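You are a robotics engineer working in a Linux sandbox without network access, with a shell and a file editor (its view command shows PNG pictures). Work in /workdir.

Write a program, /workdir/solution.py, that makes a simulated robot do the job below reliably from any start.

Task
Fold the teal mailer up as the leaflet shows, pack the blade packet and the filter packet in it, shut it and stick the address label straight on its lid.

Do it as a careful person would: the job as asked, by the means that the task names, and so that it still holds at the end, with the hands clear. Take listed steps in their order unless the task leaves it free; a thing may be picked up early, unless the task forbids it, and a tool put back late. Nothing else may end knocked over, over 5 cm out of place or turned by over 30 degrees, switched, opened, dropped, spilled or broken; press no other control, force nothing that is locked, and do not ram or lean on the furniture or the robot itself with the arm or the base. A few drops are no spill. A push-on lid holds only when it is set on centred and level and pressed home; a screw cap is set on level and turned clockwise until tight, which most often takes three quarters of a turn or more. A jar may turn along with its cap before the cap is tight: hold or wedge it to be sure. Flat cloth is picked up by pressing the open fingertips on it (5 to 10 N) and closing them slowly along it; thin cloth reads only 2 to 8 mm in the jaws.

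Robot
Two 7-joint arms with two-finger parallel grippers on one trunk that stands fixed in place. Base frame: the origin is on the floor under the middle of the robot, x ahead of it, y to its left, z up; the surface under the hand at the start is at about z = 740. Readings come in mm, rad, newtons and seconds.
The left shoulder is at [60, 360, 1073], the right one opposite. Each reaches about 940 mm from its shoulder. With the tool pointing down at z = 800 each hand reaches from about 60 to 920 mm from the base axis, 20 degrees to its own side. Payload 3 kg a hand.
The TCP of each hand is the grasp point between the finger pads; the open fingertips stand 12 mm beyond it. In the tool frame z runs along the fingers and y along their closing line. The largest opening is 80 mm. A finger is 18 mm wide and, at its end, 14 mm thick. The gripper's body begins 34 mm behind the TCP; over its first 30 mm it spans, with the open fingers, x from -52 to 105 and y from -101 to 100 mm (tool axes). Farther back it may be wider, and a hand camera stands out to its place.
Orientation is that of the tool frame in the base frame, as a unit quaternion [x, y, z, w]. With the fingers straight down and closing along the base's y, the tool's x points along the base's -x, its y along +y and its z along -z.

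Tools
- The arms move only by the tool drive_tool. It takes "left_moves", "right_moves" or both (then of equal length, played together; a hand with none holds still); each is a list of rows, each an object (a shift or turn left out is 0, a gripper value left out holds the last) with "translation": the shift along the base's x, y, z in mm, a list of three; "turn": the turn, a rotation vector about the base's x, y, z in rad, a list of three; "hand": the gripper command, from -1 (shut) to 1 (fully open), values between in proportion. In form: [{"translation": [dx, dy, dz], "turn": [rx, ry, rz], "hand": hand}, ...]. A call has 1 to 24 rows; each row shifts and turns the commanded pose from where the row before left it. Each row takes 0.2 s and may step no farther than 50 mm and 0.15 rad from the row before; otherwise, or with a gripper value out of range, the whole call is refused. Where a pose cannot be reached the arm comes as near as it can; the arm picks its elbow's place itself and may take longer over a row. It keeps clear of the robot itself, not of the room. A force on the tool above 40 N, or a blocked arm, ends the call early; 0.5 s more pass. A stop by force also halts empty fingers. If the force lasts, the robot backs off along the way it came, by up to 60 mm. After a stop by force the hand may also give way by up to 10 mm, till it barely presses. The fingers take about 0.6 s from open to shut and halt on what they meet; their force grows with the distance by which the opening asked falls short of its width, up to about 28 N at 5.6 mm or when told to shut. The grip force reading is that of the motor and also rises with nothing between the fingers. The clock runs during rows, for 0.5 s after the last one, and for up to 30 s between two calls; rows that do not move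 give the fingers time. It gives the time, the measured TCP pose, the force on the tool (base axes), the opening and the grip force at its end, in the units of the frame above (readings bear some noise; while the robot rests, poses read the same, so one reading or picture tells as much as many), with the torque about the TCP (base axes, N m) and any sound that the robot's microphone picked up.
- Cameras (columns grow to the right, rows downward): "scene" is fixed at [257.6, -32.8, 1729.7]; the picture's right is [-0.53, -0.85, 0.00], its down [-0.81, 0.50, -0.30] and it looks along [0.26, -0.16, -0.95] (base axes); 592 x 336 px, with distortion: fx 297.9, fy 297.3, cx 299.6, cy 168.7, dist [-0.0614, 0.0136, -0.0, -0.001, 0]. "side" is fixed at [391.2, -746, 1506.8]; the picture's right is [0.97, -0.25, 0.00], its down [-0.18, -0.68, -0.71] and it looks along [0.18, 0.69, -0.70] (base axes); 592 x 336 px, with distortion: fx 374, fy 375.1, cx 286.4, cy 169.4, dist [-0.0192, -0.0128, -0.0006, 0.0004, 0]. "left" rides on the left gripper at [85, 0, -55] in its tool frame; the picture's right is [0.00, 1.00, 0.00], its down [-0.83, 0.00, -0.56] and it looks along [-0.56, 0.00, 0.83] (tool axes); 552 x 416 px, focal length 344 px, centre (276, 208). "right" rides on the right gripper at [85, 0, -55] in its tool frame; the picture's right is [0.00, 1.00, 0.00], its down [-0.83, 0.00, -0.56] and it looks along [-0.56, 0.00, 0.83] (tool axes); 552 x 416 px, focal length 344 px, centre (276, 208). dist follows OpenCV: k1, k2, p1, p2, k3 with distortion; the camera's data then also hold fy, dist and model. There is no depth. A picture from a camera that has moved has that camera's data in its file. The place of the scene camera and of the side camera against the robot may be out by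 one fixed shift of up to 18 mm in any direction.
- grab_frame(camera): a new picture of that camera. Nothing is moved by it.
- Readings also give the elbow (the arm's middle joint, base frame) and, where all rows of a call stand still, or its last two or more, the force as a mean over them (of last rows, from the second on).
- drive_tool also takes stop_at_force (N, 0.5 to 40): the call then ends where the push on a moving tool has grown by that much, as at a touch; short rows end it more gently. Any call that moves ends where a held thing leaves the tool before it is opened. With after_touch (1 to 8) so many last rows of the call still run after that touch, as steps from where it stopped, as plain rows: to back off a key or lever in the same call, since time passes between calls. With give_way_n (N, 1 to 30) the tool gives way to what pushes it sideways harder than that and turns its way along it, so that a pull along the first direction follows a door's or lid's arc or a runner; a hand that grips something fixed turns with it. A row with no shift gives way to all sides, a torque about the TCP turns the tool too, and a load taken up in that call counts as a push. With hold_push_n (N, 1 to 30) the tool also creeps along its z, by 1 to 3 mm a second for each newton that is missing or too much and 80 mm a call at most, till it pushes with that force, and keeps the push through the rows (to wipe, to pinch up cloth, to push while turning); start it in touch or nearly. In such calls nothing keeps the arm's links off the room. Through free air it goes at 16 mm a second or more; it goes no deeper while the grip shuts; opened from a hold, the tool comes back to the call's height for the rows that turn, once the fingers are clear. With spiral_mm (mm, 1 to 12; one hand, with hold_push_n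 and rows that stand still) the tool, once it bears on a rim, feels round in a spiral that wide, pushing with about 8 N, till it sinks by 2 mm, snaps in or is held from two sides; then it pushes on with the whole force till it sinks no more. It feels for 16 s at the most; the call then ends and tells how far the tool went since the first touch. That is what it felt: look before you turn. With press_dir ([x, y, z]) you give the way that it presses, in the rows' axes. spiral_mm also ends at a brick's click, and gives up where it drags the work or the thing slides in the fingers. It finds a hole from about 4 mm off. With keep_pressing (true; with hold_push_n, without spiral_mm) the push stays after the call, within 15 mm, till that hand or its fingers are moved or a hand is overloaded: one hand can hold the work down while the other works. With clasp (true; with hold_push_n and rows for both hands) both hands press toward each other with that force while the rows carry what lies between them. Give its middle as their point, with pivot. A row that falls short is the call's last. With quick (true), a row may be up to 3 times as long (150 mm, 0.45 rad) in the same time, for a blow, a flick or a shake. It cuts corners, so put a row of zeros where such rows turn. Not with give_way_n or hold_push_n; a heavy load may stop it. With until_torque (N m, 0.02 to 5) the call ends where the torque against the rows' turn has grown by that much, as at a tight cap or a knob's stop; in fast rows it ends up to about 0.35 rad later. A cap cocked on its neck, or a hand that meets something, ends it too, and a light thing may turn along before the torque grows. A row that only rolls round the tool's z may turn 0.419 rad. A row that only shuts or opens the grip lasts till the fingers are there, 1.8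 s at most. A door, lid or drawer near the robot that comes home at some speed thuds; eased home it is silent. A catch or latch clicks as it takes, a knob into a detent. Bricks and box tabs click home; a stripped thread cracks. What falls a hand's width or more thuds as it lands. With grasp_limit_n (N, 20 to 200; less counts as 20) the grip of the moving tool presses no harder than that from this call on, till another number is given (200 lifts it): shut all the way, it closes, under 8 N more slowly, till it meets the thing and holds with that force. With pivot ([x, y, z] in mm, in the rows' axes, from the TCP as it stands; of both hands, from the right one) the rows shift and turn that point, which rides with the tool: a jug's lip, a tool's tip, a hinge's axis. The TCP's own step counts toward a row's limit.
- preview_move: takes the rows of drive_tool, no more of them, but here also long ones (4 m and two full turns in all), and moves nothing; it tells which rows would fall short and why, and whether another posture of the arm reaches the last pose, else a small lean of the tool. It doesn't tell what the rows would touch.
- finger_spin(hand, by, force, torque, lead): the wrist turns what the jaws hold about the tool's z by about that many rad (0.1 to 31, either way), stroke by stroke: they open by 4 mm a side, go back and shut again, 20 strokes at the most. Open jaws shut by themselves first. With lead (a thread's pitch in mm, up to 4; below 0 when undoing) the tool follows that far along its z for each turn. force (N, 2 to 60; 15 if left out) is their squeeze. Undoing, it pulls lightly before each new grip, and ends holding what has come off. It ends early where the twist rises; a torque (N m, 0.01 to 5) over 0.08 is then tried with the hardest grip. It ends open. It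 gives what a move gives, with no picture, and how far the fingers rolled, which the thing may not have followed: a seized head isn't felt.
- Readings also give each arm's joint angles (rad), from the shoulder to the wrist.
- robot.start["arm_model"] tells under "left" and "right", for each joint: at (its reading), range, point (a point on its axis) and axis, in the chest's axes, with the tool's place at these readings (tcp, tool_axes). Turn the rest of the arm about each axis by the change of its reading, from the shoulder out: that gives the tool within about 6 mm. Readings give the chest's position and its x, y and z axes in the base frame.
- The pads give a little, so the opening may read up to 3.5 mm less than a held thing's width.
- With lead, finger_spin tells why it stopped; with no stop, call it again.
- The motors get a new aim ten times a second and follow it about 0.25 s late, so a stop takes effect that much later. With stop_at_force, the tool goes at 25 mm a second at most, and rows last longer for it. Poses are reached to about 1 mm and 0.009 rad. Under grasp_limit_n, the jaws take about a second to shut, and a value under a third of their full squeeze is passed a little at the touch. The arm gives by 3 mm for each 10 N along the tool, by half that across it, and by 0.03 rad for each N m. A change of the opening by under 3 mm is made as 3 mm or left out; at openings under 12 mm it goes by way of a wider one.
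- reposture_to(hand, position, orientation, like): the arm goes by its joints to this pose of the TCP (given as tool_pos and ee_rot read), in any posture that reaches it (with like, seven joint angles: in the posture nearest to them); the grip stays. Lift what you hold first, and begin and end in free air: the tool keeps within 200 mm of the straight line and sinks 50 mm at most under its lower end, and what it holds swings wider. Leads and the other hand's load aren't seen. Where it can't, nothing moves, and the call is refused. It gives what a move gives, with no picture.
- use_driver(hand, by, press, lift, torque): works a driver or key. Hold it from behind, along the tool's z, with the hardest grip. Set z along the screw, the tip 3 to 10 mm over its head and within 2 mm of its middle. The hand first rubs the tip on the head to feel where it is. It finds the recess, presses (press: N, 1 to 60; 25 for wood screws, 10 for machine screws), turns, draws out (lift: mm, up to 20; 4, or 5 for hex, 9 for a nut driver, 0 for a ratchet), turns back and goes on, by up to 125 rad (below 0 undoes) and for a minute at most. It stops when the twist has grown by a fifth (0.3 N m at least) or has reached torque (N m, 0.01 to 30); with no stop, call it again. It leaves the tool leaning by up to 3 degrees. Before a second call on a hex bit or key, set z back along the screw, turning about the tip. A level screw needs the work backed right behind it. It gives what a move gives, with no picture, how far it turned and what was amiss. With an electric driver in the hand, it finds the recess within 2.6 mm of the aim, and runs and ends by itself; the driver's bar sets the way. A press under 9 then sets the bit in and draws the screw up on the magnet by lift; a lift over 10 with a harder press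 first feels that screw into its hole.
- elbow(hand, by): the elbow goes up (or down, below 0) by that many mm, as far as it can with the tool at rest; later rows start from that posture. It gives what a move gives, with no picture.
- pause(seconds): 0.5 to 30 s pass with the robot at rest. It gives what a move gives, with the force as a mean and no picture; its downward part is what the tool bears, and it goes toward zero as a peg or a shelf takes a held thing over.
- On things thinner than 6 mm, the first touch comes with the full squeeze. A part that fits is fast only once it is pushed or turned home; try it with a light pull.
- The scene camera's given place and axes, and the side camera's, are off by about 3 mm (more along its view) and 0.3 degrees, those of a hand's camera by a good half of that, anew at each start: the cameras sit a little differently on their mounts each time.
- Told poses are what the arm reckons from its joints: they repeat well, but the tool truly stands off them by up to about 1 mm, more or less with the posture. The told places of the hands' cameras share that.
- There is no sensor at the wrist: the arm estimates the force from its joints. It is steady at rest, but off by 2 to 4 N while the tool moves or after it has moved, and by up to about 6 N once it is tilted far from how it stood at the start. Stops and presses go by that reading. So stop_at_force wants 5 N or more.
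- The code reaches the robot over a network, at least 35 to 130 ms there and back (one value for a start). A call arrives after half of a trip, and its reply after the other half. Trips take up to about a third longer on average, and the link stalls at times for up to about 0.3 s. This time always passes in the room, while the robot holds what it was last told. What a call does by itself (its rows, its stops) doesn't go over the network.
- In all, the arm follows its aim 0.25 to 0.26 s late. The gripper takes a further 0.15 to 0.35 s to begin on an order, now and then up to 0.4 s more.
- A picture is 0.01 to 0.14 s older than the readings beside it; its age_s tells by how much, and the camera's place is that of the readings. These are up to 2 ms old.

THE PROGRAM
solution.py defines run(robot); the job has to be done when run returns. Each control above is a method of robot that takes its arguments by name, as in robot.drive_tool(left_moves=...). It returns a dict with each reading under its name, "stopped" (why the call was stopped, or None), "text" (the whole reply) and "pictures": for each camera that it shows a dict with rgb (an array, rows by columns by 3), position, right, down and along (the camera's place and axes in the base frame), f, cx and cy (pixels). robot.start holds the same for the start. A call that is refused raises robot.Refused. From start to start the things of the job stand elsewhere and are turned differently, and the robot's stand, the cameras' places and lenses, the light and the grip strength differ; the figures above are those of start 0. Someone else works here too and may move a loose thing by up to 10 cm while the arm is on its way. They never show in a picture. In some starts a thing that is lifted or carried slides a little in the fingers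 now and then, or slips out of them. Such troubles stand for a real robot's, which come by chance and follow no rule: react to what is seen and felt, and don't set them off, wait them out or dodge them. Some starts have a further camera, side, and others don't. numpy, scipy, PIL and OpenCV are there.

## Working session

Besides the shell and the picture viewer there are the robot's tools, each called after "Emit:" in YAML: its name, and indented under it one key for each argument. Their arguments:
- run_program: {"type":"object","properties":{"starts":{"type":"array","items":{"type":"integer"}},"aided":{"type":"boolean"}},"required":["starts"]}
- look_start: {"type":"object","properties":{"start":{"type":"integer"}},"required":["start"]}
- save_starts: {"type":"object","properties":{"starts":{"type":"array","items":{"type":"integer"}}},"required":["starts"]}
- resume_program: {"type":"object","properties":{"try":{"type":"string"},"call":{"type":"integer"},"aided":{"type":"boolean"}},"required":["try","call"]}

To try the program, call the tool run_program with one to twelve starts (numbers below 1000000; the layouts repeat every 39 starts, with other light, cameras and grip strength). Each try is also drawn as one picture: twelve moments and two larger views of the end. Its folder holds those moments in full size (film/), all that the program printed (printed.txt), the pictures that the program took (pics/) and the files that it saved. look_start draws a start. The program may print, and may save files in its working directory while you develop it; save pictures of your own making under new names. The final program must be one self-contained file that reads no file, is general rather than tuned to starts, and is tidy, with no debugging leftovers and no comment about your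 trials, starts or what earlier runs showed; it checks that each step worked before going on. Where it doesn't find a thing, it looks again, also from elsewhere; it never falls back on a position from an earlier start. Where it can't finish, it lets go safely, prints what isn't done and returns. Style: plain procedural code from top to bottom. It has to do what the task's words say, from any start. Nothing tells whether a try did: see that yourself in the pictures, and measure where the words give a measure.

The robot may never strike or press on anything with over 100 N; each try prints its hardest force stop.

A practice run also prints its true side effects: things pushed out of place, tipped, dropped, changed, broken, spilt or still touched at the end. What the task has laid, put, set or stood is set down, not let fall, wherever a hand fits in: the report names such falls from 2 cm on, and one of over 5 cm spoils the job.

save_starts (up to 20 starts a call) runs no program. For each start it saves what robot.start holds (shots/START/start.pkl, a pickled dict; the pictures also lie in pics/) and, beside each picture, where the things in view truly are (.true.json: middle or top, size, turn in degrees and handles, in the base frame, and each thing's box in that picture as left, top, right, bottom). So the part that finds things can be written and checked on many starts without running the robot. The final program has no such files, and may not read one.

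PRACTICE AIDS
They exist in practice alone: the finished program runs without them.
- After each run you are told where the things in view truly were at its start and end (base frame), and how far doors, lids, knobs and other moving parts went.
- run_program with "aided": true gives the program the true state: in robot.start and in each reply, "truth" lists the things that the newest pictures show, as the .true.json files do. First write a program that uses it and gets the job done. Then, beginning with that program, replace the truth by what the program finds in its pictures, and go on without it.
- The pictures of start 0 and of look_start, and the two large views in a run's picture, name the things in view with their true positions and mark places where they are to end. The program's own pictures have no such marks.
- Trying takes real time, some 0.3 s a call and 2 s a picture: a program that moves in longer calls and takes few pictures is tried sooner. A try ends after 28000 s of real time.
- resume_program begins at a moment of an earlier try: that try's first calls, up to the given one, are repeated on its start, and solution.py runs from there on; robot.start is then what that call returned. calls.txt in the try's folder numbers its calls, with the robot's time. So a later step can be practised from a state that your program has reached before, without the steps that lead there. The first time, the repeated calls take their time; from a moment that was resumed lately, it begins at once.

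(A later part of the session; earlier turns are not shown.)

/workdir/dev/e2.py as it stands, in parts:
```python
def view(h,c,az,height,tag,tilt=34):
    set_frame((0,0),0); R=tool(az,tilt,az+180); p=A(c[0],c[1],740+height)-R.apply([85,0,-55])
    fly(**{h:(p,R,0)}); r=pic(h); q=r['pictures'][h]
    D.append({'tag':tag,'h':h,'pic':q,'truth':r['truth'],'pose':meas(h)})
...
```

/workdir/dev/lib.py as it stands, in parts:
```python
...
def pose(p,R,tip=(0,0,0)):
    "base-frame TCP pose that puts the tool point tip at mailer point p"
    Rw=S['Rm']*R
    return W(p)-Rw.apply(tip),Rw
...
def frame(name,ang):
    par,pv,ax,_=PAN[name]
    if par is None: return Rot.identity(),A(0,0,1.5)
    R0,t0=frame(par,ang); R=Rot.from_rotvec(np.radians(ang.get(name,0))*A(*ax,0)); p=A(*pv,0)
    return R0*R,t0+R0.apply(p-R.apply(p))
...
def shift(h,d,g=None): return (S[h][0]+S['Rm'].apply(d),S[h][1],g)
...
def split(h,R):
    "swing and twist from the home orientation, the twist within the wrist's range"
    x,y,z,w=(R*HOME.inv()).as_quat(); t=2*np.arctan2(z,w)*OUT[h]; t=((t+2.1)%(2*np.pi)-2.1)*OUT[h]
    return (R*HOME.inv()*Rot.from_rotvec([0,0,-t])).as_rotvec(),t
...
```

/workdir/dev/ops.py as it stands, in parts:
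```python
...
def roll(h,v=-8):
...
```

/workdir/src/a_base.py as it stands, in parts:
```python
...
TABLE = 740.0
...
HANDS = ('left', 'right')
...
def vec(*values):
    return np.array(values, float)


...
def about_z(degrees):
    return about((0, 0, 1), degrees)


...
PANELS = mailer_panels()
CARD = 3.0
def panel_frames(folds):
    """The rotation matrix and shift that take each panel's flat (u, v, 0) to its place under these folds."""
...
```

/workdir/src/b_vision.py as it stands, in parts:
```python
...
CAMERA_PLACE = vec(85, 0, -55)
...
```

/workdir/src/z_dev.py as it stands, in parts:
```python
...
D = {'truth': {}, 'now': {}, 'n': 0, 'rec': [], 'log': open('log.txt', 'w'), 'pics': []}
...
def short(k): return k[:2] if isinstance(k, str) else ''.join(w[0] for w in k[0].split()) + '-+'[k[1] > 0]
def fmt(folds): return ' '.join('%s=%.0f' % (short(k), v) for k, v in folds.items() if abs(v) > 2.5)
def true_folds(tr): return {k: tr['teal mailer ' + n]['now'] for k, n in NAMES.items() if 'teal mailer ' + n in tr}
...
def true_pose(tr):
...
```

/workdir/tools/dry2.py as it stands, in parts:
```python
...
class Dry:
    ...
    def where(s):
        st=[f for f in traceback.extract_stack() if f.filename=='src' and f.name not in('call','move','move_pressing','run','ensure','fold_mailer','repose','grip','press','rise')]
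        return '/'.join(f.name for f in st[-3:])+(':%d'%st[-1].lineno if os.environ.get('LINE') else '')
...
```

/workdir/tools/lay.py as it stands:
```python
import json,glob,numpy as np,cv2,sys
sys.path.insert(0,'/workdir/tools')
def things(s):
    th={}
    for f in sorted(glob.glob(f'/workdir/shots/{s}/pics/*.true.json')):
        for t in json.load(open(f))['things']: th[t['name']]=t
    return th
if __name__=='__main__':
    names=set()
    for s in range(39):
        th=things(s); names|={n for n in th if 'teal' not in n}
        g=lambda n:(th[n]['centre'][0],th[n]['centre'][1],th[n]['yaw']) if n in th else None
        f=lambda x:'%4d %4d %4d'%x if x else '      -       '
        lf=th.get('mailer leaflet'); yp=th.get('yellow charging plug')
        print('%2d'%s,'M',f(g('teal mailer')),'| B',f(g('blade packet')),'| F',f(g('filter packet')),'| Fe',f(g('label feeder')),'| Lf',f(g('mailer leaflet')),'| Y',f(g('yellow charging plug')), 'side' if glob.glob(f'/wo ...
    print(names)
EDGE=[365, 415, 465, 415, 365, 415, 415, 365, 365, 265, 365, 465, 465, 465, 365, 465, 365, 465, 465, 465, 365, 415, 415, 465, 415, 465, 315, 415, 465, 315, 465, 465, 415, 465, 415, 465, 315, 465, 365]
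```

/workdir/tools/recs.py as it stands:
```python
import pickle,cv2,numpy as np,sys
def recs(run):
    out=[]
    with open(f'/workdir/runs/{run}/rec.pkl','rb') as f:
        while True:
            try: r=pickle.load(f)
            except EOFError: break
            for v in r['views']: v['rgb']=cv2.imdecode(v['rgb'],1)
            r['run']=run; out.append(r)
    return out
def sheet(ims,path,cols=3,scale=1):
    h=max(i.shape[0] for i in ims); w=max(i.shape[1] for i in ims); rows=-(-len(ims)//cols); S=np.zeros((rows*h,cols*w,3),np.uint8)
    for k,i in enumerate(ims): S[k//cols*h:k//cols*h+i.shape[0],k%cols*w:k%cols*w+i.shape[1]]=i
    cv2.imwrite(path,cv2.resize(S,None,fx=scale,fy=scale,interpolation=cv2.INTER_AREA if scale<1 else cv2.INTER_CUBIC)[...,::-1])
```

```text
truly, at the start (base frame, mm): teal mailer middle [587.0, 2.0, 741.0], turned -52.0 degrees; blade packet middle [676.0, 278.0, 748.0], turned 6.0 degrees; teal mailer inside top [590.0, 4.0, 743.0], turned -52.0 degrees; filter packet middle [555.0, 288.0, 748.0], turned -15.0 degrees; address label middle [700.0, -352.0, 815.0], turned -98.0 degrees; teal mailer right front ear middle [590.0, -134.0, 741.0], turned to -0.0 degrees (shut 90.0, open 0.0); teal mailer front wall middle [522.0, -50.0, 741.0], turned to 0.0 degrees (shut 90.0, open 0.0); teal mailer right outer wall middle [659.0, -91.0, 741.0], turned to -0.0 degrees (shut 90.0, open 0.0); red charging lead middle [603.0, 355.0, 743.0]; teal mailer right wall top middle [679.0, -116.0, 741.0], turned to 0.0 degrees (shut 90.0, open 0.0); teal mailer left lid wing middle [656.0, 181.0, 741.0], turned to 0.0 degrees (shut 90.0, open 0.0); teal mailer right inner wall middle [699.0, -141.0, 741.0], turned to 0.0 degrees (shut 90.0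, open 0.0); teal mailer left back ear middle [584.0, 137.0, 741.0], turned to 0.0 degrees (shut 90.0, open 0.0); yellow charging plug middle [724.0, 331.0, 746.0], turned -90.0 degrees; yellow charging plug middle [724.0, 379.0, 746.0], turned -90.0 degrees; teal mailer left inner wall middle [474.0, 144.0, 741.0], turned to 0.0 degrees (shut 90.0, open 0.0)
truly, at the end (base frame, mm): teal mailer middle [587.0, 2.0, 741.0], turned -52.0 degrees; blade packet middle [676.0, 278.0, 748.0], turned 6.0 degrees; teal mailer inside top [590.0, 4.0, 743.0], turned -52.0 degrees; filter packet middle [555.0, 288.0, 748.0], turned -15.0 degrees; address label middle [700.0, -352.0, 815.0], turned -98.0 degrees; label feeder middle [745.0, -358.0, 777.0], turned -98.0 degrees; teal mailer right inner wall middle [699.0, -141.0, 741.0], turned to 0.0 degrees (shut 90.0, open 0.0); teal mailer right front ear middle [590.0, -134.0, 741.0], turned to -0.0 degrees (shut 90.0, open 0.0); teal mailer right wall top middle [679.0, -116.0, 741.0], turned to 0.0 degrees (shut 90.0, open 0.0); red charging lead middle [603.0, 355.0, 743.0]; teal mailer right outer wall middle [659.0, -91.0, 741.0], turned to -0.0 degrees (shut 90.0, open 0.0); red charging lead middle [603.0, 463.0, 743.0]; teal mailer left inner wall middle [474.0, 144.0, 741.0], turned to 0.0 degrees (shut 90.0, open 0.0); cracked propeller middle [658.0, -675.0, 745.0], turned -6.0 degrees; yellow charging plug middle [724.0, 331.0, 746.0], turned -90.0 degrees; yellow charging plug middle [724.0, 379.0, 746.0], turned -90.0 degrees
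truly, parts that move: teal mailer right front ear turns from 90 (shut) to 0 (open) degrees: -0 at the start, -0 to -0 on the way, -0 at the end; teal mailer front wall turns from 90 (shut) to 0 (open) degrees: 0 at the start, 0 to 0 on the way, 0 at the end; teal mailer right outer wall turns from 90 (shut) to 0 (open) degrees: -0 at the start, -0 to -0 on the way, -0 at the end; teal mailer right wall top turns from 90 (shut) to 0 (open) degrees: 0 at the start, 0 to 0 on the way, 0 at the end; teal mailer left lid wing turns from 90 (shut) to 0 (open) degrees: 0 at the start, 0 to 0 on the way, 0 at the end; teal mailer right inner wall turns from 90 (shut) to 0 (open) degrees: 0 at the start, 0 to 0 on the way, 0 at the end; teal mailer left back ear turns from 90 (shut) to 0 (open) degrees: 0 at the start, 0 to 0 on the way, 0 at the end; teal mailer left inner wall turns from 90 (shut) to 0 (open) degrees: 0 at the start, 0 to 0 on the way, 0 at the end

start 61: the program ran to its end; ended at 32 s after 21 calls; force stops 0; side effects: none; picture: runs/056_start61/film.png
truly, at the start (base frame, mm): teal mailer middle [595.0, -57.0, 741.0], turned -65.0 degrees; blade packet middle [566.0, 318.0, 748.0], turned 147.0 degrees; teal mailer inside top [598.0, -55.0, 743.0], turned -65.0 degrees; filter packet middle [781.0, 197.0, 748.0], turned -73.0 degrees; address label middle [725.0, -316.0, 815.0], turned -62.0 degrees; teal mailer left inner wall middle [518.0, 108.0, 741.0], turned to 0.0 degrees (shut 90.0, open 0.0); teal mailer left wall top middle [532.0, 79.0, 741.0], turned to 0.0 degrees (shut 90.0, open 0.0); teal mailer left back ear middle [623.0, 76.0, 741.0], turned to 0.0 degrees (shut 90.0, open 0.0); teal mailer left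 outer wall middle [545.0, 49.0, 741.0], turned to -0.0 degrees (shut 90.0, open 0.0); teal mailer right front ear middle [567.0, -190.0, 741.0], turned to -0.0 degrees (shut 90.0, open 0.0); teal mailer left lid wing middle [703.0, 102.0, 741.0], turned to 0.0 degrees (shut 90.0, open 0.0); teal mailer front wall middle [520.0, -92.0, 741.0], turned to 0.0 degrees (shut 90.0, open 0.0); teal mailer right outer wall middle [644.0, -164.0, 741.0], turned to -0.0 degrees (shut 90.0, open 0.0); teal mailer right wall top middle [658.0, -193.0, 741.0], turned to 0.0 degrees (shut 90.0, open 0.0); teal mailer right inner wall middle [672.0, -222.0, 741.0], turned to 0.0 degrees (shut 90.0, open 0.0); teal mailer left front ear middle [475.0, 7.0, 741.0], turned to -0.0 degrees (shut 90.0, open 0.0)
truly, at the end (base frame, mm): teal mailer middle [595.0, -57.0, 741.0], turned -65.0 degrees; blade packet middle [566.0, 318.0, 748.0], turned 147.0 degrees; teal mailer inside top [598.0, -55.0, 743.0], turned -65.0 degrees; filter packet middle [781.0, 197.0, 748.0], turned -73.0 degrees; address label middle [725.0, -316.0, 815.0], turned -62.0 degrees; label feeder middle [765.0, -295.0, 777.0], turned -62.0 degrees; teal mailer right inner wall middle [672.0, -222.0, 741.0], turned to 0.0 degrees (shut 90.0, open 0.0); teal mailer right wall top middle [658.0, -193.0, 741.0], turned to 0.0 degrees (shut 90.0, open 0.0); teal mailer right outer wall middle [644.0, -164.0, 741.0], turned to -0.0 degrees (shut 90.0, open 0.0); teal mailer right front ear middle [567.0, -190.0, 741.0], turned to -0.0 degrees (shut 90.0, open 0.0); teal mailer right back ear middle [715.0, -121.0, 741.0], turned to 0.0 degrees (shut 90.0, open 0.0); teal mailer right lid wing middle [786.0,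 -76.0, 741.0], turned to 0.0 degrees (shut 90.0, open 0.0); red charging lead middle [553.0, 405.0, 743.0]; teal mailer front wall middle [520.0, -92.0, 741.0], turned to 0.0 degrees (shut 90.0, open 0.0); teal mailer back wall middle [670.0, -22.0, 741.0], turned to -0.0 degrees (shut 90.0, open 0.0); yellow charging plug middle [674.0, 381.0, 746.0], turned -90.0 degrees
truly, parts that move: teal mailer left inner wall turns from 90 (shut) to 0 (open) degrees: 0 at the start, 0 to 0 on the way, 0 at the end; teal mailer left wall top turns from 90 (shut) to 0 (open) degrees: 0 at the start, 0 to 0 on the way, 0 at the end; teal mailer left back ear turns from 90 (shut) to 0 (open) degrees: 0 at the start, 0 to 0 on the way, 0 at the end; teal mailer left outer wall turns from 90 (shut) to 0 (open) degrees: -0 at the start, -0 to -0 on the way, -0 at the end; teal mailer right front ear turns from 90 (shut) to 0 (open) degrees: -0 at the start, -0 to -0 on the way, -0 at the end; teal mailer left lid wing turns from 90 (shut) to 0 (open) degrees: 0 at the start, 0 to 0 on the way, 0 at the end; teal mailer front wall turns from 90 (shut) to 0 (open) degrees: 0 at the start, 0 to 0 on the way, 0 at the end; teal mailer right outer wall turns from 90 (shut) to 0 (open) degrees: -0 at the start, -0 to -0 on the way, -0 at the end

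start 64: the program ran to its end; ended at 18 s after 11 calls; force stops 0; side effects: none; picture: runs/056_start64/film.png
truly, at the start (base frame, mm): teal mailer middle [552.0, -112.0, 741.0], turned -86.0 degrees; blade packet middle [730.0, 208.0, 748.0], turned -145.0 degrees; teal mailer inside top [556.0, -112.0, 743.0], turned -86.0 degrees; filter packet middle [662.0, 96.0, 748.0], turned -153.0 degrees; address label middle [758.0, -436.0, 815.0], turned -58.0 degrees; teal mailer right front ear middle [479.0, -227.0, 741.0], turned to -0.0 degrees (shut 90.0, open 0.0); teal mailer right outer wall middle [561.0, -229.0, 741.0], turned to -0.0 degrees (shut 90.0, open 0.0); teal mailer right wall top middle [564.0, -262.0, 741.0], turned to 0.0 degrees (shut 90.0, open 0.0); teal mailer right inner wall middle [566.0, -293.0, 741.0], turned to 0.0 degrees (shut 90.0, open 0.0); teal mailer front wall middle [470.0, -119.0, 741.0], turned to -0.0 degrees (shut 90.0, open 0.0); red charging lead middle [603.0, 305.0, 743.0]; teal mailer right back ear middle [642.0, -214.0, 741.0], turned to 0.0 degrees (shut 90.0, open 0.0); yellow charging plug middle [724.0, 281.0, 746.0], turned -90.0 degrees; yellow charging plug middle [724.0, 329.0, 746.0], turned -90.0 degrees; teal mailer back wall middle [635.0, -106.0, 741.0], turned to -0.0 degrees (shut 90.0, open 0.0); teal mailer left inner wall middle [538.0, 69.0, 741.0], turned to 0.0 degrees (shut 90.0, open 0.0)
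truly, at the end (base frame, mm): teal mailer middle [552.0, -112.0, 741.0], turned -86.0 degrees; blade packet middle [730.0, 208.0, 748.0], turned -145.0 degrees; teal mailer inside top [556.0, -112.0, 743.0], turned -86.0 degrees; filter packet middle [662.0, 96.0, 748.0], turned -153.0 degrees; address label middle [758.0, -436.0, 815.0], turned -58.0 degrees; teal mailer right outer wall middle [561.0, -229.0, 741.0], turned to -0.0 degrees (shut 90.0, open 0.0); teal mailer right wall top middle [564.0, -262.0, 741.0], turned to 0.0 degrees (shut 90.0, open 0.0); teal mailer right inner wall middle [566.0, -293.0, 741.0], turned to 0.0 degrees (shut 90.0, open 0.0); red charging lead middle [603.0, 305.0, 743.0]; teal mailer right front ear middle [479.0, -227.0, 741.0], turned to -0.0 degrees (shut 90.0, open 0.0); teal mailer right back ear middle [642.0, -214.0, 741.0], turned to 0.0 degrees (shut 90.0, open 0.0); teal mailer front wall middle [470.0, -119.0, 741.0], turned to -0.0 degrees (shut 90.0, open 0.0); teal mailer back wall middle [635.0, -106.0, 741.0], turned to -0.0 degrees (shut 90.0, open 0.0); yellow charging plug middle [724.0, 281.0, 746.0], turned -90.0 degrees; teal mailer right lid wing middle [724.0, -197.0, 741.0], turned to 0.0 degrees (shut 90.0, open 0.0); teal mailer left inner wall middle [538.0, 69.0, 741.0], turned to 0.0 degrees (shut 90.0, open 0.0)
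truly, parts that move: teal mailer right front ear turns from 90 (shut) to 0 (open) degrees: -0 at the start, -0 to -0 on the way, -0 at the end; teal mailer right outer wall turns from 90 (shut) to 0 (open) degrees: -0 at the start, -0 to -0 on the way, -0 at the end; teal mailer right wall top turns from 90 (shut) to 0 (open) degrees: 0 at the start, 0 to 0 on the way, 0 at the end; teal mailer right inner wall turns from 90 (shut) to 0 (open) degrees: 0 at the start, 0 to 0 on the way, 0 at the end; teal mailer front wall turns from 90 (shut) to 0 (open) degrees: -0 at the start, -0 to -0 on the way, -0 at the end; teal mailer right back ear turns from 90 (shut) to 0 (open) degrees: 0 at the start, 0 to 0 on the way, 0 at the end; teal mailer back wall turns from 90 (shut) to 0 (open) degrees: -0 at the start, -0 to -0 on the way, -0 at the end; teal mailer left inner wall turns from 90 (shut) to 0 (open) degrees: 0 at the start, 0 to 0 on the way, 0 at the end
```

```bash
cd /workdir; cat runs/056_start41/printed.txt | head; tail -2 runs/056_start41/log.txt | cut -c1-100; cat > /tmp/a.py <<'E'
import sys; sys.path.insert(0,'tools')
from recs import *
ims=[]
for k in (41,64,68,69):
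    R=recs(f'056_start{k}'); ims+=[v['rgb'] for v in R[0]['views']]
sheet(ims,'out/a.png',4,0.75)
E
python /tmp/a.py && echo ok
```

```text
ok
```

View /workdir/out/a.png

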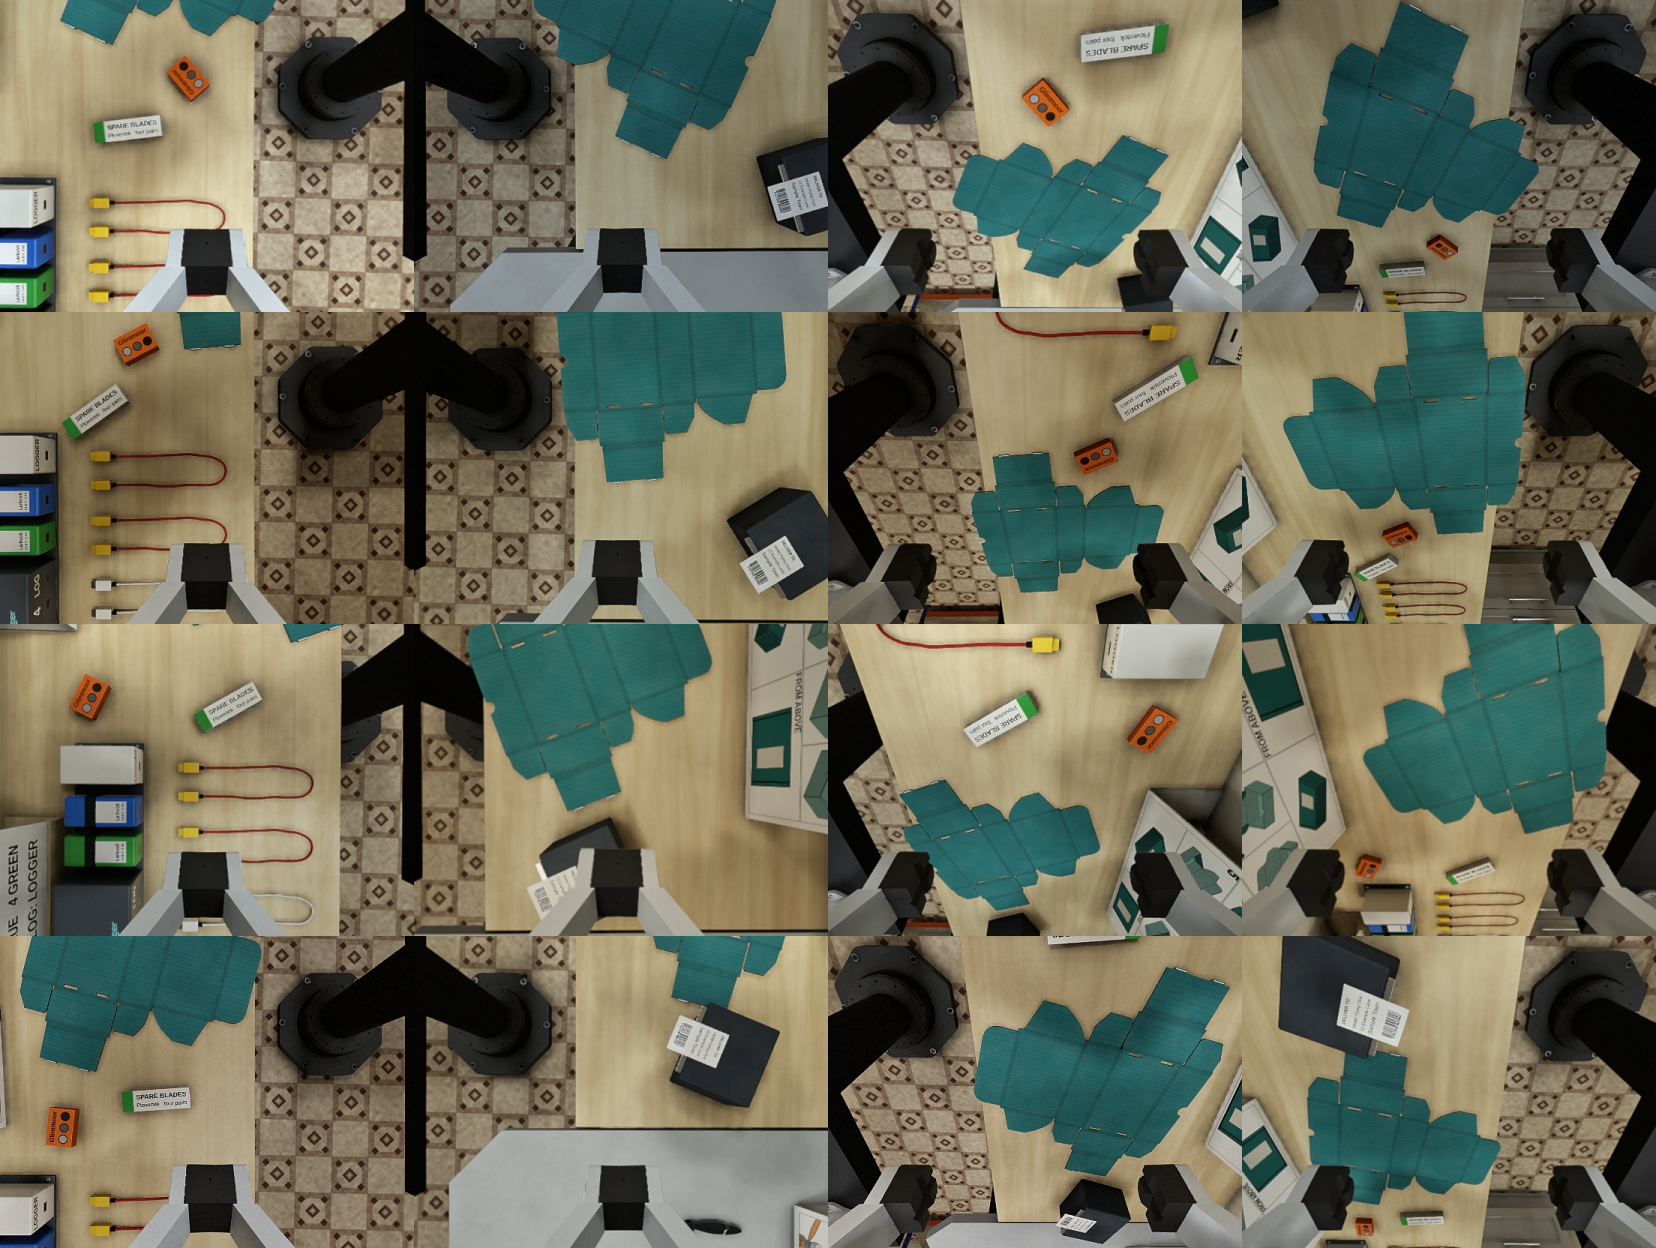

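```bash
cd /workdir
cat > tools/vt.py <<'E'
"""offline harness: loads the dev program without running it"""
import sys,os,pickle,time; sys.path.insert(0,'/workdir/tools')
from recs import *
os.makedirs('/tmp/vt',exist_ok=True); os.chdir('/tmp/vt')
src=''.join(open(f'/workdir/src/{n}.py').read() for n in ('a_base','a_fit','b_vision','c_steps','d_run'))
exec(compile(src,'sol','exec'),globals())
real={k:v for k,v in globals().items() if k.startswith('read_') or k=='call'}
exec(compile(open('/workdir/src/z_dev.py').read(),'dev','exec'),globals())
globals().update(real)
from lay import EDGE
FULL=['055_start0','055_start31','055_start26','055_start33','054_start23','053_start9']
SURV=[f'056_start{k}' for k in (48,68,75,77,74,69,53,41,50,58,61,64)]
def load(run):
    R=recs(run); k=int(run.split('start')[1])%39
    for r in R:
        r['true edge']=EDGE[k]
        for i,v in enumerate(r['views']):
            v.setdefault('gap',80 if r['kind']=='packet' else 0)
            v.setdefault('hand',{'packet':'left','label':'right','held':'left'}.get(r['kind'],HANDS[i%2]))
    return R
def truth_of(r):
    D['truth']=r['truth']; return true_pose(r['now']),{**dict.fromkeys(PANELS,0.0),**true_folds(r['truth'])}
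E
cat > src/a_fit.py <<'E'

# ---------------------------------------------------------------- fitting shapes to pictures

def project(view, points):
    d = points - view['position']
    flat = np.stack([d @ view['right'], d @ view['down']], -1) / np.maximum(d @ view['along'], 1)[..., None]
    return flat * view['f'] + (view['cx'] - 0.5, view['cy'] - 0.5)


def sample(image, pixels):
    pixels = pixels.astype(np.float32)
    return cv2.remap(image, pixels[..., 0], pixels[..., 1], cv2.INTER_LINEAR)


def filled(shape, outlines):
    mask = np.zeros(shape[:2], np.uint8)
    for outline in outlines:
        cv2.fillPoly(mask, [np.round(np.clip(outline, -9000, 9000) * 16).astype(np.int32)], 1, shift=4)
    return mask


def past_fingers(view, gap):
    """1 where a hand's camera sees past its own fingers, else 0."""
    camera = {**view, 'position': CAMERA_PLACE, 'right': vec(0, 1, 0), 'down': vec(-0.83, 0, -0.56),
              'along': vec(-0.56, 0, 0.83)}
    finger = np.array([(x, gap / 2 + y, z) for z, wide, thick in ((14, 11, 16), (-6, 12, 20), (-34, 15, 40))
                       for x in (-wide, wide) for y in (-2, thick)])
    hulls = [cv2.convexHull(project(camera, finger * (1, s, 1)).astype(np.float32)) for s in (1, -1)]
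    return 1 - filled(view['rgb'].shape, hulls).astype(np.float32)


def mailer_faces(pose, folds, view):
    """The face of each panel that is turned to this camera, as a rotation matrix and a shift."""
    turn, faces = about_z(pose[2]).as_matrix(), {}
    for name, (R, t) in panel_frames(folds).items():
        R, t = turn @ R, turn @ t + (pose[0], pose[1], TABLE)
        faces[name] = R, t + R[:, 2] * CARD / 2 * np.sign((view['position'] - t) @ R[:, 2])
    return faces
E
cat > /tmp/a.py <<'E'
exec(open('/workdir/tools/vt.py').read())
ims=[]
def tealness(rgb):
    r,g,b=cv2.GaussianBlur(rgb.astype(np.float32),(0,0),0.7).transpose(2,0,1)
    return (np.minimum(g,b)-r)/(np.maximum(g,b)+12)
for run,i,j in (('055_start0',16,0),('055_start31',14,1),('055_start26',16,0),('055_start33',18,1),('054_start23',12,0),('056_start69',0,3)):
    r=load(run)[i]; v=r['views'][j]; pose,folds=truth_of(r)
    im=cv2.resize(v['rgb'],None,fx=2,fy=2,interpolation=cv2.INTER_CUBIC)
    for n,(R,t) in mailer_faces(pose,folds,v).items():
        px=project(v,t+np.array(PANELS[n][3])@R[:,:2].T)
        cv2.polylines(im,[np.round((px*2+.5)*16).astype(np.int32)],True,(255,0,255),1,cv2.LINE_AA,4)
    m=cv2.resize(past_fingers(v,v['gap']),None,fx=2,fy=2); im[cv2.Canny((m*255).astype(np.uint8),50,100)>0]=(255,255,0)
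    ims.append(im[250:830,230:850])
sheet(ims,'/workdir/out/a.png',3)
E
python /tmp/a.py && echo ok
```

```text
ok
```

View /workdir/out/a.png

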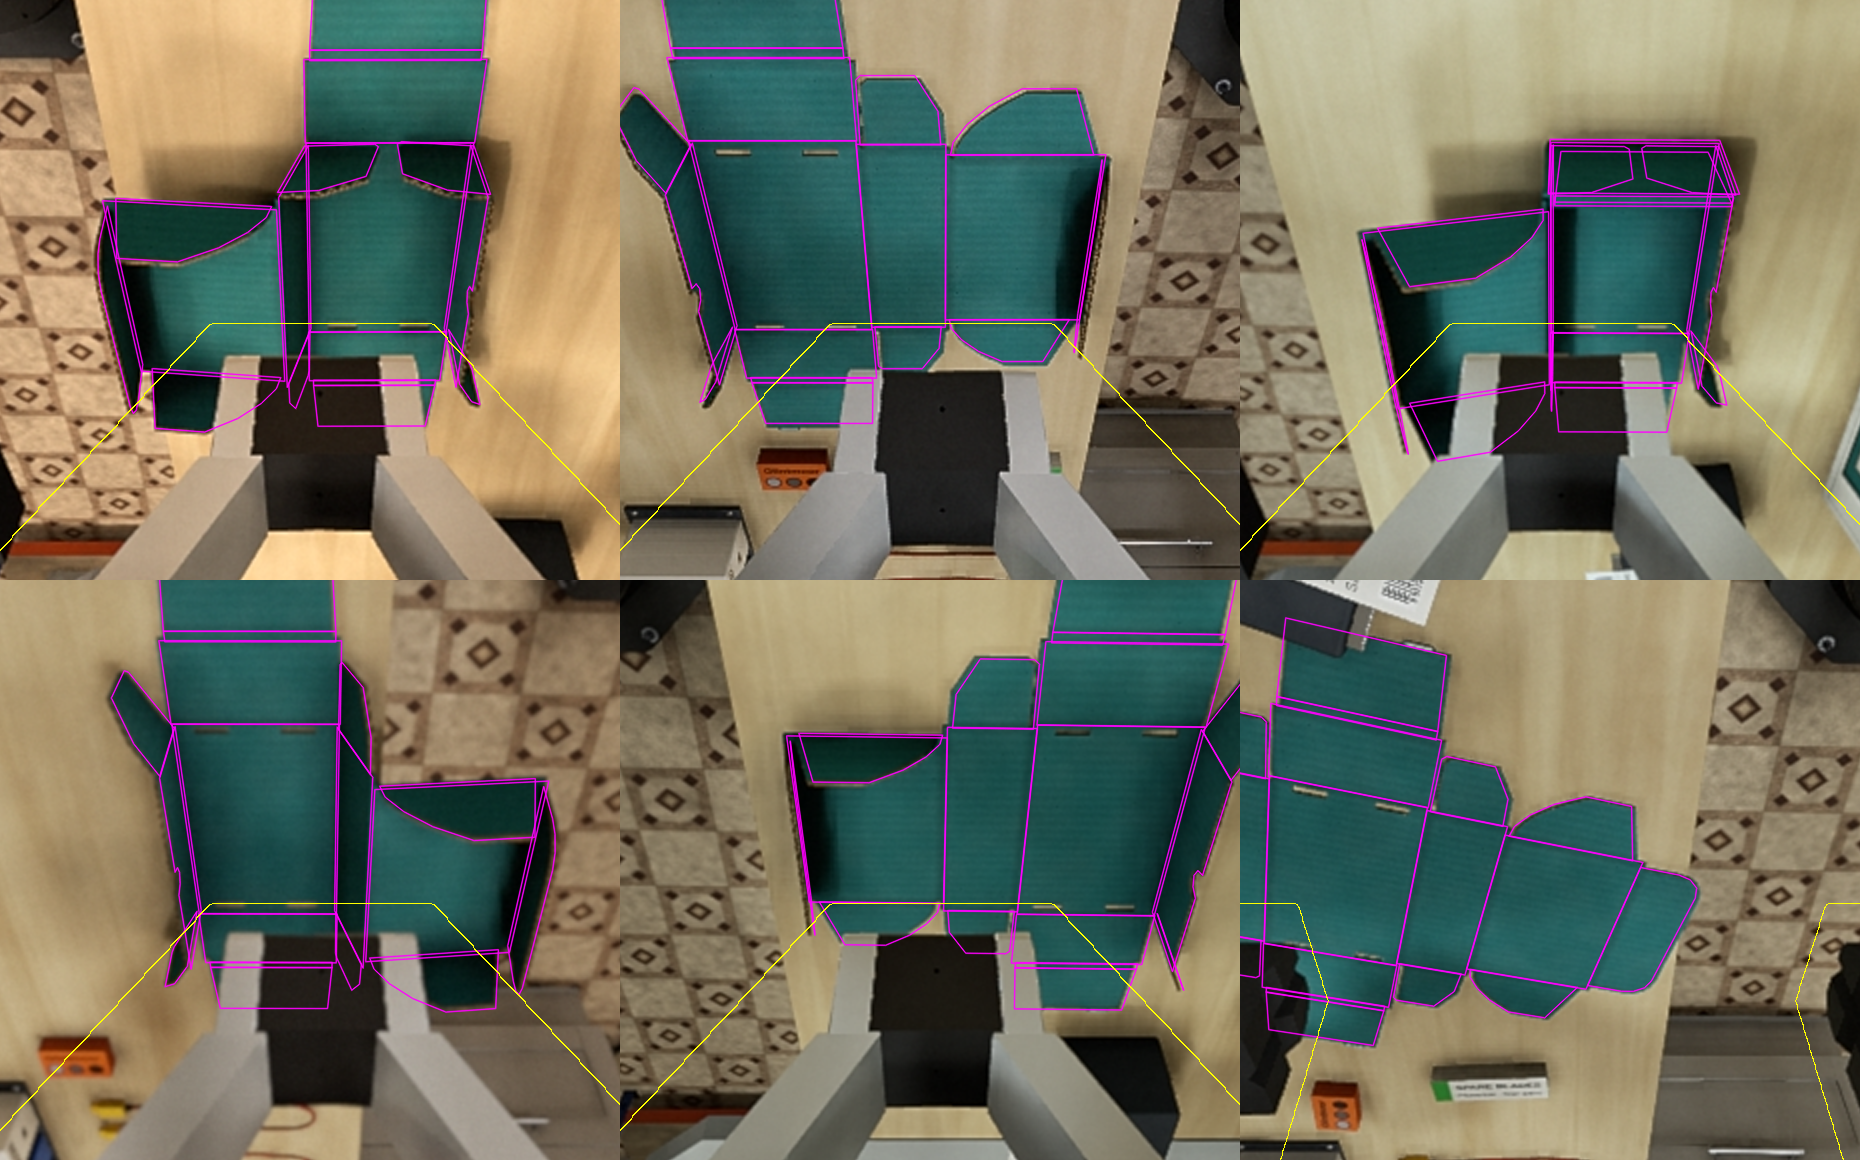

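```bash
cd /workdir; cat > src/a_fit.py <<'E'

# ---------------------------------------------------------------- fitting shapes to pictures
# A shape is a function of its parameters (x, y, yaw, ...) and of a view that gives flat polygons in the base
# frame. It is fitted to views that carry a 'clue' image: +1 where the colour is the thing's, -1 where it is not.

def project(view, points):
    d = points - view['position']
    flat = np.stack([d @ view['right'], d @ view['down']], -1) / np.maximum(d @ view['along'], 1)[..., None]
    return flat * view['f'] + (view['cx'] - 0.5, view['cy'] - 0.5)


def sample(image, pixels):
    pixels = pixels.astype(np.float32)
    return cv2.remap(image, pixels[..., 0], pixels[..., 1], cv2.INTER_LINEAR)


def filled(size, outlines):
    mask = np.zeros(size[:2], np.uint8)
    for outline in outlines:
        cv2.fillPoly(mask, [np.round(np.clip(outline, -9000, 9000) * 16).astype(np.int32)], 1, shift=4)
    return mask


def past_fingers(view):
    """1 where a hand's camera sees past its own fingers, else 0."""
    camera = {**view, 'position': CAMERA_PLACE, 'right': vec(0, 1, 0), 'down': vec(-0.83, 0, -0.56),
              'along': vec(-0.56, 0, 0.83)}
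    rings = [[(x, view['gap'] / 2 + y, z) for x in (-wide, wide) for y in (-3, thick)]
             for z, wide, thick in ((13, 9, 15), (-6, 11, 17), (-34, 13, 30))]
    pieces = [project(camera, np.array(rings[i] + rings[i + 1]) * (1, s, 1)) for i in (0, 1) for s in (1, -1)]
    return 1.0 - filled(view['rgb'].shape, [cv2.convexHull(piece.astype(np.float32)) for piece in pieces])


def with_clues(views, colour):
    """The views with the clue image that this test of colour gives."""
    marked = []
    for view in views:
        r, g, b = cv2.GaussianBlur(view['rgb'].astype(np.float32), (0, 0), 0.6).transpose(2, 0, 1)
        seen = past_fingers(view).astype(np.float32)
        marked.append({**view, 'seen': seen, 'clue': np.clip(colour(r, g, b), -1, 1).astype(np.float32) * seen})
    return marked


def plan(image, view, xs, ys, height):
    """An image laid out on a level grid at this height over the table; rows go along y."""
    x, y = np.meshgrid(xs, ys)
    return sample(image, project(view, np.dstack([x, y, np.full(x.shape, TABLE + height)])))


def search(shape, guess, views, reach, yaws, height, cell=3):
    """The pose within reach of the guess at which the shape best covers the clues, with none just round it."""
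    radius = np.ceil(np.linalg.norm(np.vstack(shape(guess, views[0]))[:, :2] - guess[:2], axis=1).max() / cell + 12)
    steps = np.arange(-radius - reach // cell, radius + reach // cell + 1) * cell
    plans = [plan(view['clue'], view, guess[0] + steps, guess[1] + steps, height) for view in views]
    best = (-np.inf, guess)
    for yaw in yaws:
        turned, total = vec(*guess[:2], yaw, *guess[3:]), 0
        for view, clues in zip(views, plans):
            eye = view['position']
            cast = [eye + (p - eye) * (eye[2] - TABLE - height) / (eye[2] - p[:, 2:]) for p in shape(turned, view)]
            inside = filled([int(2 * radius + 1)] * 2, [(p[:, :2] - guess[:2]) / cell + radius for p in cast])
            pattern = 1.5 * inside - 0.5 * cv2.dilate(inside, np.ones((7, 7), np.uint8))
            total += cv2.matchTemplate(clues, pattern.astype(np.float32), cv2.TM_CCORR)
        _, score, _, place = cv2.minMaxLoc(total)
        if score > best[0]:
            best = (score, vec(*(guess[:2] + (vec(*place) - reach // cell) * cell), *turned[2:]))
    return best[1]


def cover(shape, values, views):
    """The sum of the clues that the shape covers, and the number of pixels in sight that it covers."""
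    masks = [filled(view['clue'].shape, [project(view, p) for p in shape(values, view)]) > 0 for view in views]
    return [sum(view[image][mask].sum() for view, mask in zip(views, masks)) for image in ('clue', 'seen')]


def outline_points(polygons, view):
    """Points on the edges in sight: their shares of the corners, their outward normals, and which are on the rim."""
    corners = np.vstack(polygons)
    pixels, outlines = project(view, corners), [project(view, p) for p in polygons]
    starts = np.cumsum([0] + [len(p) for p in polygons])
    following = np.concatenate([np.roll(np.arange(a, b), -1) for a, b in zip(starts, starts[1:])])
    sense = np.repeat([np.sign(cv2.contourArea(o.astype(np.float32), True)) for o in outlines], np.diff(starts))
    runs = pixels[following] - pixels
    lengths = np.linalg.norm(runs, axis=1) + 1e-6
    counts = np.round(np.minimum(lengths, 600) / 4).astype(int)
    edge, share = np.repeat(np.arange(len(runs)), counts), np.concatenate([(np.arange(n) + 0.5) / n for n in counts])
    shares = np.zeros((len(edge), len(corners)))
    shares[np.arange(len(edge)), edge], shares[np.arange(len(edge)), following[edge]] = 1 - share, share
    normals = (runs[:, ::-1] * (1, -1) * (sense / lengths)[:, None])[edge]
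    points, spots = shares @ corners - view['position'], shares @ pixels
    probes = np.stack([spots - normals, spots + 2.5 * normals])
    nearest = np.full(probes.shape[:2], np.inf)
    for polygon, outline in zip(polygons, outlines):
        across = np.cross(polygon, np.roll(polygon, -1, 0)).sum(0)
        depth = ((polygon[0] - view['position']) @ across) / (points @ across + 1e-9)
        nearest = np.where(sample(filled(view['clue'].shape, [outline]), probes), np.minimum(nearest, depth), nearest)
    usable = (nearest[0] > 0.99) & (nearest[1] > 1.02) & (sample(view['seen'], probes).min(0) > 0.99)
    return shares[usable], normals[usable], np.isinf(nearest[1][usable])


def edge_steps(view, spots, normals, reach):
    """How far out along its normal the clue drops most sharply at each spot, and how sharply (0 to 1)."""
    offsets = np.arange(-reach - 2, reach + 2.1, 0.5)
    probes = spots[:, None] + offsets[:, None] * normals[:, None]
    drop = cv2.filter2D(sample(view['clue'], probes), -1, vec(1, 1, 1, 1, 0, -2, -2, 0, 0)[None] / 8)
    drop = np.maximum(drop * (sample(view['seen'], probes).min(1) > 0.99)[:, None], 0)[:, 4:-4]
    offsets = offsets[4:-4]
    peak = offsets[(drop * (1 - 0.3 * np.abs(offsets) / reach)).argmax(1)]
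    near = drop ** 3 * (np.abs(offsets - peak[:, None]) <= 1.5) + 1e-9
    return near @ offsets / near.sum(1), drop.max(1)


def refine(shape, values, spread, views, reaches=(10, 7, 5, 3, 2, 2)):
    """Pull the shape's edges onto those of the clues; each value stays within about its spread of where it was."""
    start, spread = values, vec(*spread, 0.7)
    for reach in reaches:
        rows, misses, weights = [], [], []
        for view in views:
            shares, normals, _ = outline_points(shape(values, view), view)
            if len(shares) == 0:
                continue
            spots, *nudged = [shares @ project(view, np.vstack(shape(values + nudge, view)))
                              for nudge in np.eye(len(values) + 1, len(values), -1) * 0.1]
            miss, sharpness = edge_steps(view, spots, normals, reach)
            rows += list(np.c_[((nudged - spots) * normals).sum(2).T / 0.1, np.ones(len(spots))])
            misses += list(miss)
            weights += list(sharpness ** 2)
        if not rows:
            break
        rows, misses, step = np.array(rows), np.array(misses), np.zeros(len(spread))
        for scale in (reach, reach / 2, reach / 3):
            trusted = rows.T * weights / (1 + ((misses - rows @ step) / scale) ** 2) / 2
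            step = np.linalg.solve(trusted @ rows + np.diag(spread ** -2),
                                   trusted @ misses + vec(*(start - values), 0) / spread ** 2)
        values = values + step[:-1]
    return values


# ---------------------------------------------------------------- the things' shapes and colours

FOLDS = [name for name in PANELS if name != 'base']


def teal(r, g, b):
    level = np.maximum(g, b)
    return (np.minimum(g, b) - r - 0.22 * level) / (0.22 * level + 5)


def mailer_shape(values, view):
    """The face of each panel that is turned to the camera; the values are the pose and then the folds."""
    turn, faces = about_z(values[2]).as_matrix(), []
    for name, (R, t) in panel_frames(dict(zip(FOLDS, values[3:]))).items():
        R, t = turn @ R, turn @ t + (values[0], values[1], TABLE)
        lift = R[:, 2] * CARD / 2 * np.clip((view['position'] - t) @ R[:, 2] / 10, -1, 1)
        faces.append(t + lift + np.array(PANELS[name][3]) @ R[:, :2].T)
    return faces
E
cat > /tmp/a.py <<'E'
exec(open('/workdir/tools/vt.py').read())
E=[]
for run in FULL+SURV:
    R=load(run); out=[]
    for r in R:
        if r['kind'] not in('table','mailer'): continue
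        pose,folds=truth_of(r); tv=vec(*pose,*[folds[n] for n in FOLDS])
        views=with_clues(r['views'][-2:],teal)
        t0=time.time()
        g=tv+np.r_[3,-3,1,np.random.randn(16)*2*(np.abs(tv[3:])>5)]
        v=refine(mailer_shape,g,[20,20,10]+[8 if abs(f)>5 else 1.5 for f in tv[3:]],views)
        e=v-tv; E.append(e); out.append(e)
        if np.abs(e[3:]).max()>4: print('   ',r['n'],np.round(e[:3],1),fmt({n:x for n,x in zip(FOLDS,e[3:]) if abs(x)>4}))
    out=np.array(out); print(run,len(out),'mean',np.round(out[:,:3].mean(0),1),'sd',np.round(out[:,:3].std(0),1),'%.2fs'%(time.time()-t0))
E=np.array(E); print([short(n) for n in FOLDS]); print(np.round(E.mean(0),1)); print(np.round(E.std(0),1))
E
python /tmp/a.py
```

```text
    275 [ 0.3 -1.  -0.2] tu=13
    336 [ 0.3 -1.1 -0.3] tu=14
    350 [-0.2 -0.7 -0.4] tu=14
    371 [ 0.4 -0.7  0.1] tu=15 t-=-4
    387 [ 0.5 -0.8 -0.2] o-=4
    405 [ 0.2 -0.8 -0.1] be-=-4 o-=8
    440 [ 0.4 -0.8 -0.6] li=-7
    484 [ 0.7 -0.1 -0.6] li=-9 be-=-5 w-=-4
    538 [ 0.7 -0.4 -0.3] li=-6 t+=-4
055_start0 22 mean [ 0.2 -0.8 -0.2] sd [0.3 0.3 0.1] 0.50s
    142 [-0.9  1.5 -0.4] fe+=-4
    165 [-0.7  1.4 -0.4] fe+=-5
    289 [-0.5  0.8 -0.2] fe+=-6 o+=-5
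    317 [-0.8  0.7 -0.4] o+=-5 fe-=5 be-=4
    331 [-0.6  0.6 -0.4] tu=13 o+=-4 fe-=5 be-=5
    364 [-2.2  1.2 -0.3] fr=-4 o+=-8 fe-=5 o-=-4 t-=6
    378 [-1.7  1.2 -0.3] o+=-8 t+=4 be-=-5 o-=-4
    399 [ 0.4  1.2 -0.1] o-=6
    416 [ 0.2  1.7 -0.1] o+=13 t+=-4 o-=10
    451 [ 0.2  1.9 -0.9] o-=5
    485 [-0.6  2.1 -0.4] li=-11 w+=-5 t-=4
    533 [-0.6  2.  -0.7] tu=-7 be-=-5 o-=-4 i-=5
    577 [-0.5  1.8 -0.4] li=-11 be+=-5 be-=4 w-=5
    593 [-0.2  1.8 -0.4] ba=-5 li=-10 tu=-9 o-=-4 w-=-4
    609 [ 0.5  1.8 -0.2] ba=-6 li=-12 tu=8 o-=-6
055_start31 26 mean [-0.7  1.6 -0.3] sd [0.6 0.5 0.2] 0.42s
    259 [ 3.6 -1.8 -0.5] tu=8
    301 [ 1.2 -1.   0.2] o+=6
    334 [-0.9  0.   0.3] o-=-9
    348 [ 0.3 -0.6 -0. ] fe-=5
    369 [ 0.  -0.4  0.3] fe+=5 fe-=-6 be-=-7
    385 [-0.6 -0.5 -0. ] tu=7 fe-=-5 be-=-6
    403 [ 1.4 -0.5  0.1] be+=-5 o+=13 fe-=-5
    438 [-1.1 -1.1  0.6] ba=-5
    486 [-0.1 -1.5  1.1] li=-8 be+=-6 t-=4
    578 [-0.2 -0.8  0.2] o+=5 o-=4
055_start26 24 mean [ 0.  -0.8  0.4] sd [1.  0.6 0.4] 0.45s
    291 [ 1.5 -2.7 -0.2] tu=-4
    319 [ 0.9 -2.4 -0.2] tu=14 i+=-4
    333 [ 0.4 -2.6  0.1] o+=-5
    380 [ 0.8 -2.6 -0.1] o+=-4
    401 [ 2.2 -2.4 -0. ] o-=5
    419 [ 1.  -2.5 -0.1] o+=10 o-=9
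    454 [ 2.7 -2.  -0.5] o+=6 o-=7
    467 [ 1.7 -1.5 -0.2] tu=-4 o+=6 t+=-5 o-=5
    480 [ 2.  -1.4 -0.3] o+=6 o-=6
    493 [ 1.8 -1.5 -0.3] o+=7 o-=6 i-=-6
055_start33 24 mean [ 1.4 -2.2 -0.1] sd [0.5 0.4 0.1] 0.41s
054_start23 10 mean [-1.   0.6  0.4] sd [0.2 0.5 0.1] 0.47sTraceback (most recent call last):
  File "/tmp/a.py", line 7, in <module>
    pose,folds=truth_of(r); tv=vec(*pose,*[folds[n] for n in FOLDS])
               ~~~~~~~~^^^
  File "<string>", line 22, in truth_of
KeyError: 'now'
```

```bash
cd /workdir; sed -i "s/FULL=.*/FULL=['055_start0','055_start31','055_start26','055_start33','054_start23']/" tools/vt.py; cat >> tools/vt.py <<'E'
def overlay(v,shape,vals,box=(140,380,130,420),z=2,clue=False,tv=None):
    im=np.dstack([np.uint8(127+127*v['clue'])]*3) if clue else np.uint8(255*(v['rgb']/255)**0.7)
    im=cv2.resize(im,None,fx=z,fy=z,interpolation=cv2.INTER_CUBIC)
    for val,col in ((tv,(0,255,0)),(vals,(255,0,255))):
        if val is None: continue
        P=shape(val,v); sh,n,rim=outline_points(P,v)
        for p in sh@project(v,np.vstack(P)): cv2.circle(im,tuple(np.round((p+.5)*z-.5).astype(int).tolist()),1,col,-1)
    return im[box[0]*z:box[1]*z,box[2]*z:box[3]*z]
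E
cat > /tmp/a.py <<'E'
exec(open('/workdir/tools/vt.py').read())
ims=[]
for run,n in (('055_start0',350),('055_start31',416),('055_start26',259)):
    r=[r for r in load(run) if r['n']==n][0]
    pose,folds=truth_of(r); tv=vec(*pose,*[folds[n] for n in FOLDS])
    views=with_clues(r['views'][-2:],teal)
    v=refine(mailer_shape,tv,[20,20,10]+[8 if abs(f)>5 else 1.5 for f in tv[3:]],views)
    print(np.round(v-tv,1), fmt(folds))
    for w in views: ims+=[overlay(w,mailer_shape,v,(170,340,150,390),2),overlay(w,mailer_shape,None,(170,340,150,390),2,True,tv)]
sheet(ims,'/workdir/out/a.png',4)
E
python /tmp/a.py
```

```text
[ 0.7 -0.8 -0.3  0.6 -1.6  1.9 -2.8  0.   0.   0.4 -0.1 -0.  -0.6 -2.5
 -0.1  3.  -0.3 -0.1  1.3] fr=90 ba=89 li=-80 tu=101 fe+=90 be+=90 o+=90 t+=89 i+=90 w+=93 fe-=90 be-=90 o-=90 t-=88 i-=91 w-=91
[-0.3  1.6 -0.1 -1.7 -2.4  3.6  0.5 -0.2 -0.2 10.  -1.2 -0.1  2.3 -0.
 -0.6  9.2 -0.9  0.2  2.9] fr=90 ba=89 li=-83 tu=101 fe+=90 be+=90 o+=90 t+=89 i+=90 w+=84 fe-=90 be-=90 o-=90 t-=89 i-=90 w-=92
[ 2.3 -1.3 -0.1  2.   1.  -1.6  0.9  0.   0.   2.6 -0.   0.  -2.1 -2.4
  0.3 -1.5 -0.9 -0.8 -0.4] fr=90 ba=89 li=-78 tu=101 fe+=90 be+=90 o+=90 t+=88 i+=91 w+=91 fe-=-32 w-=93
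```

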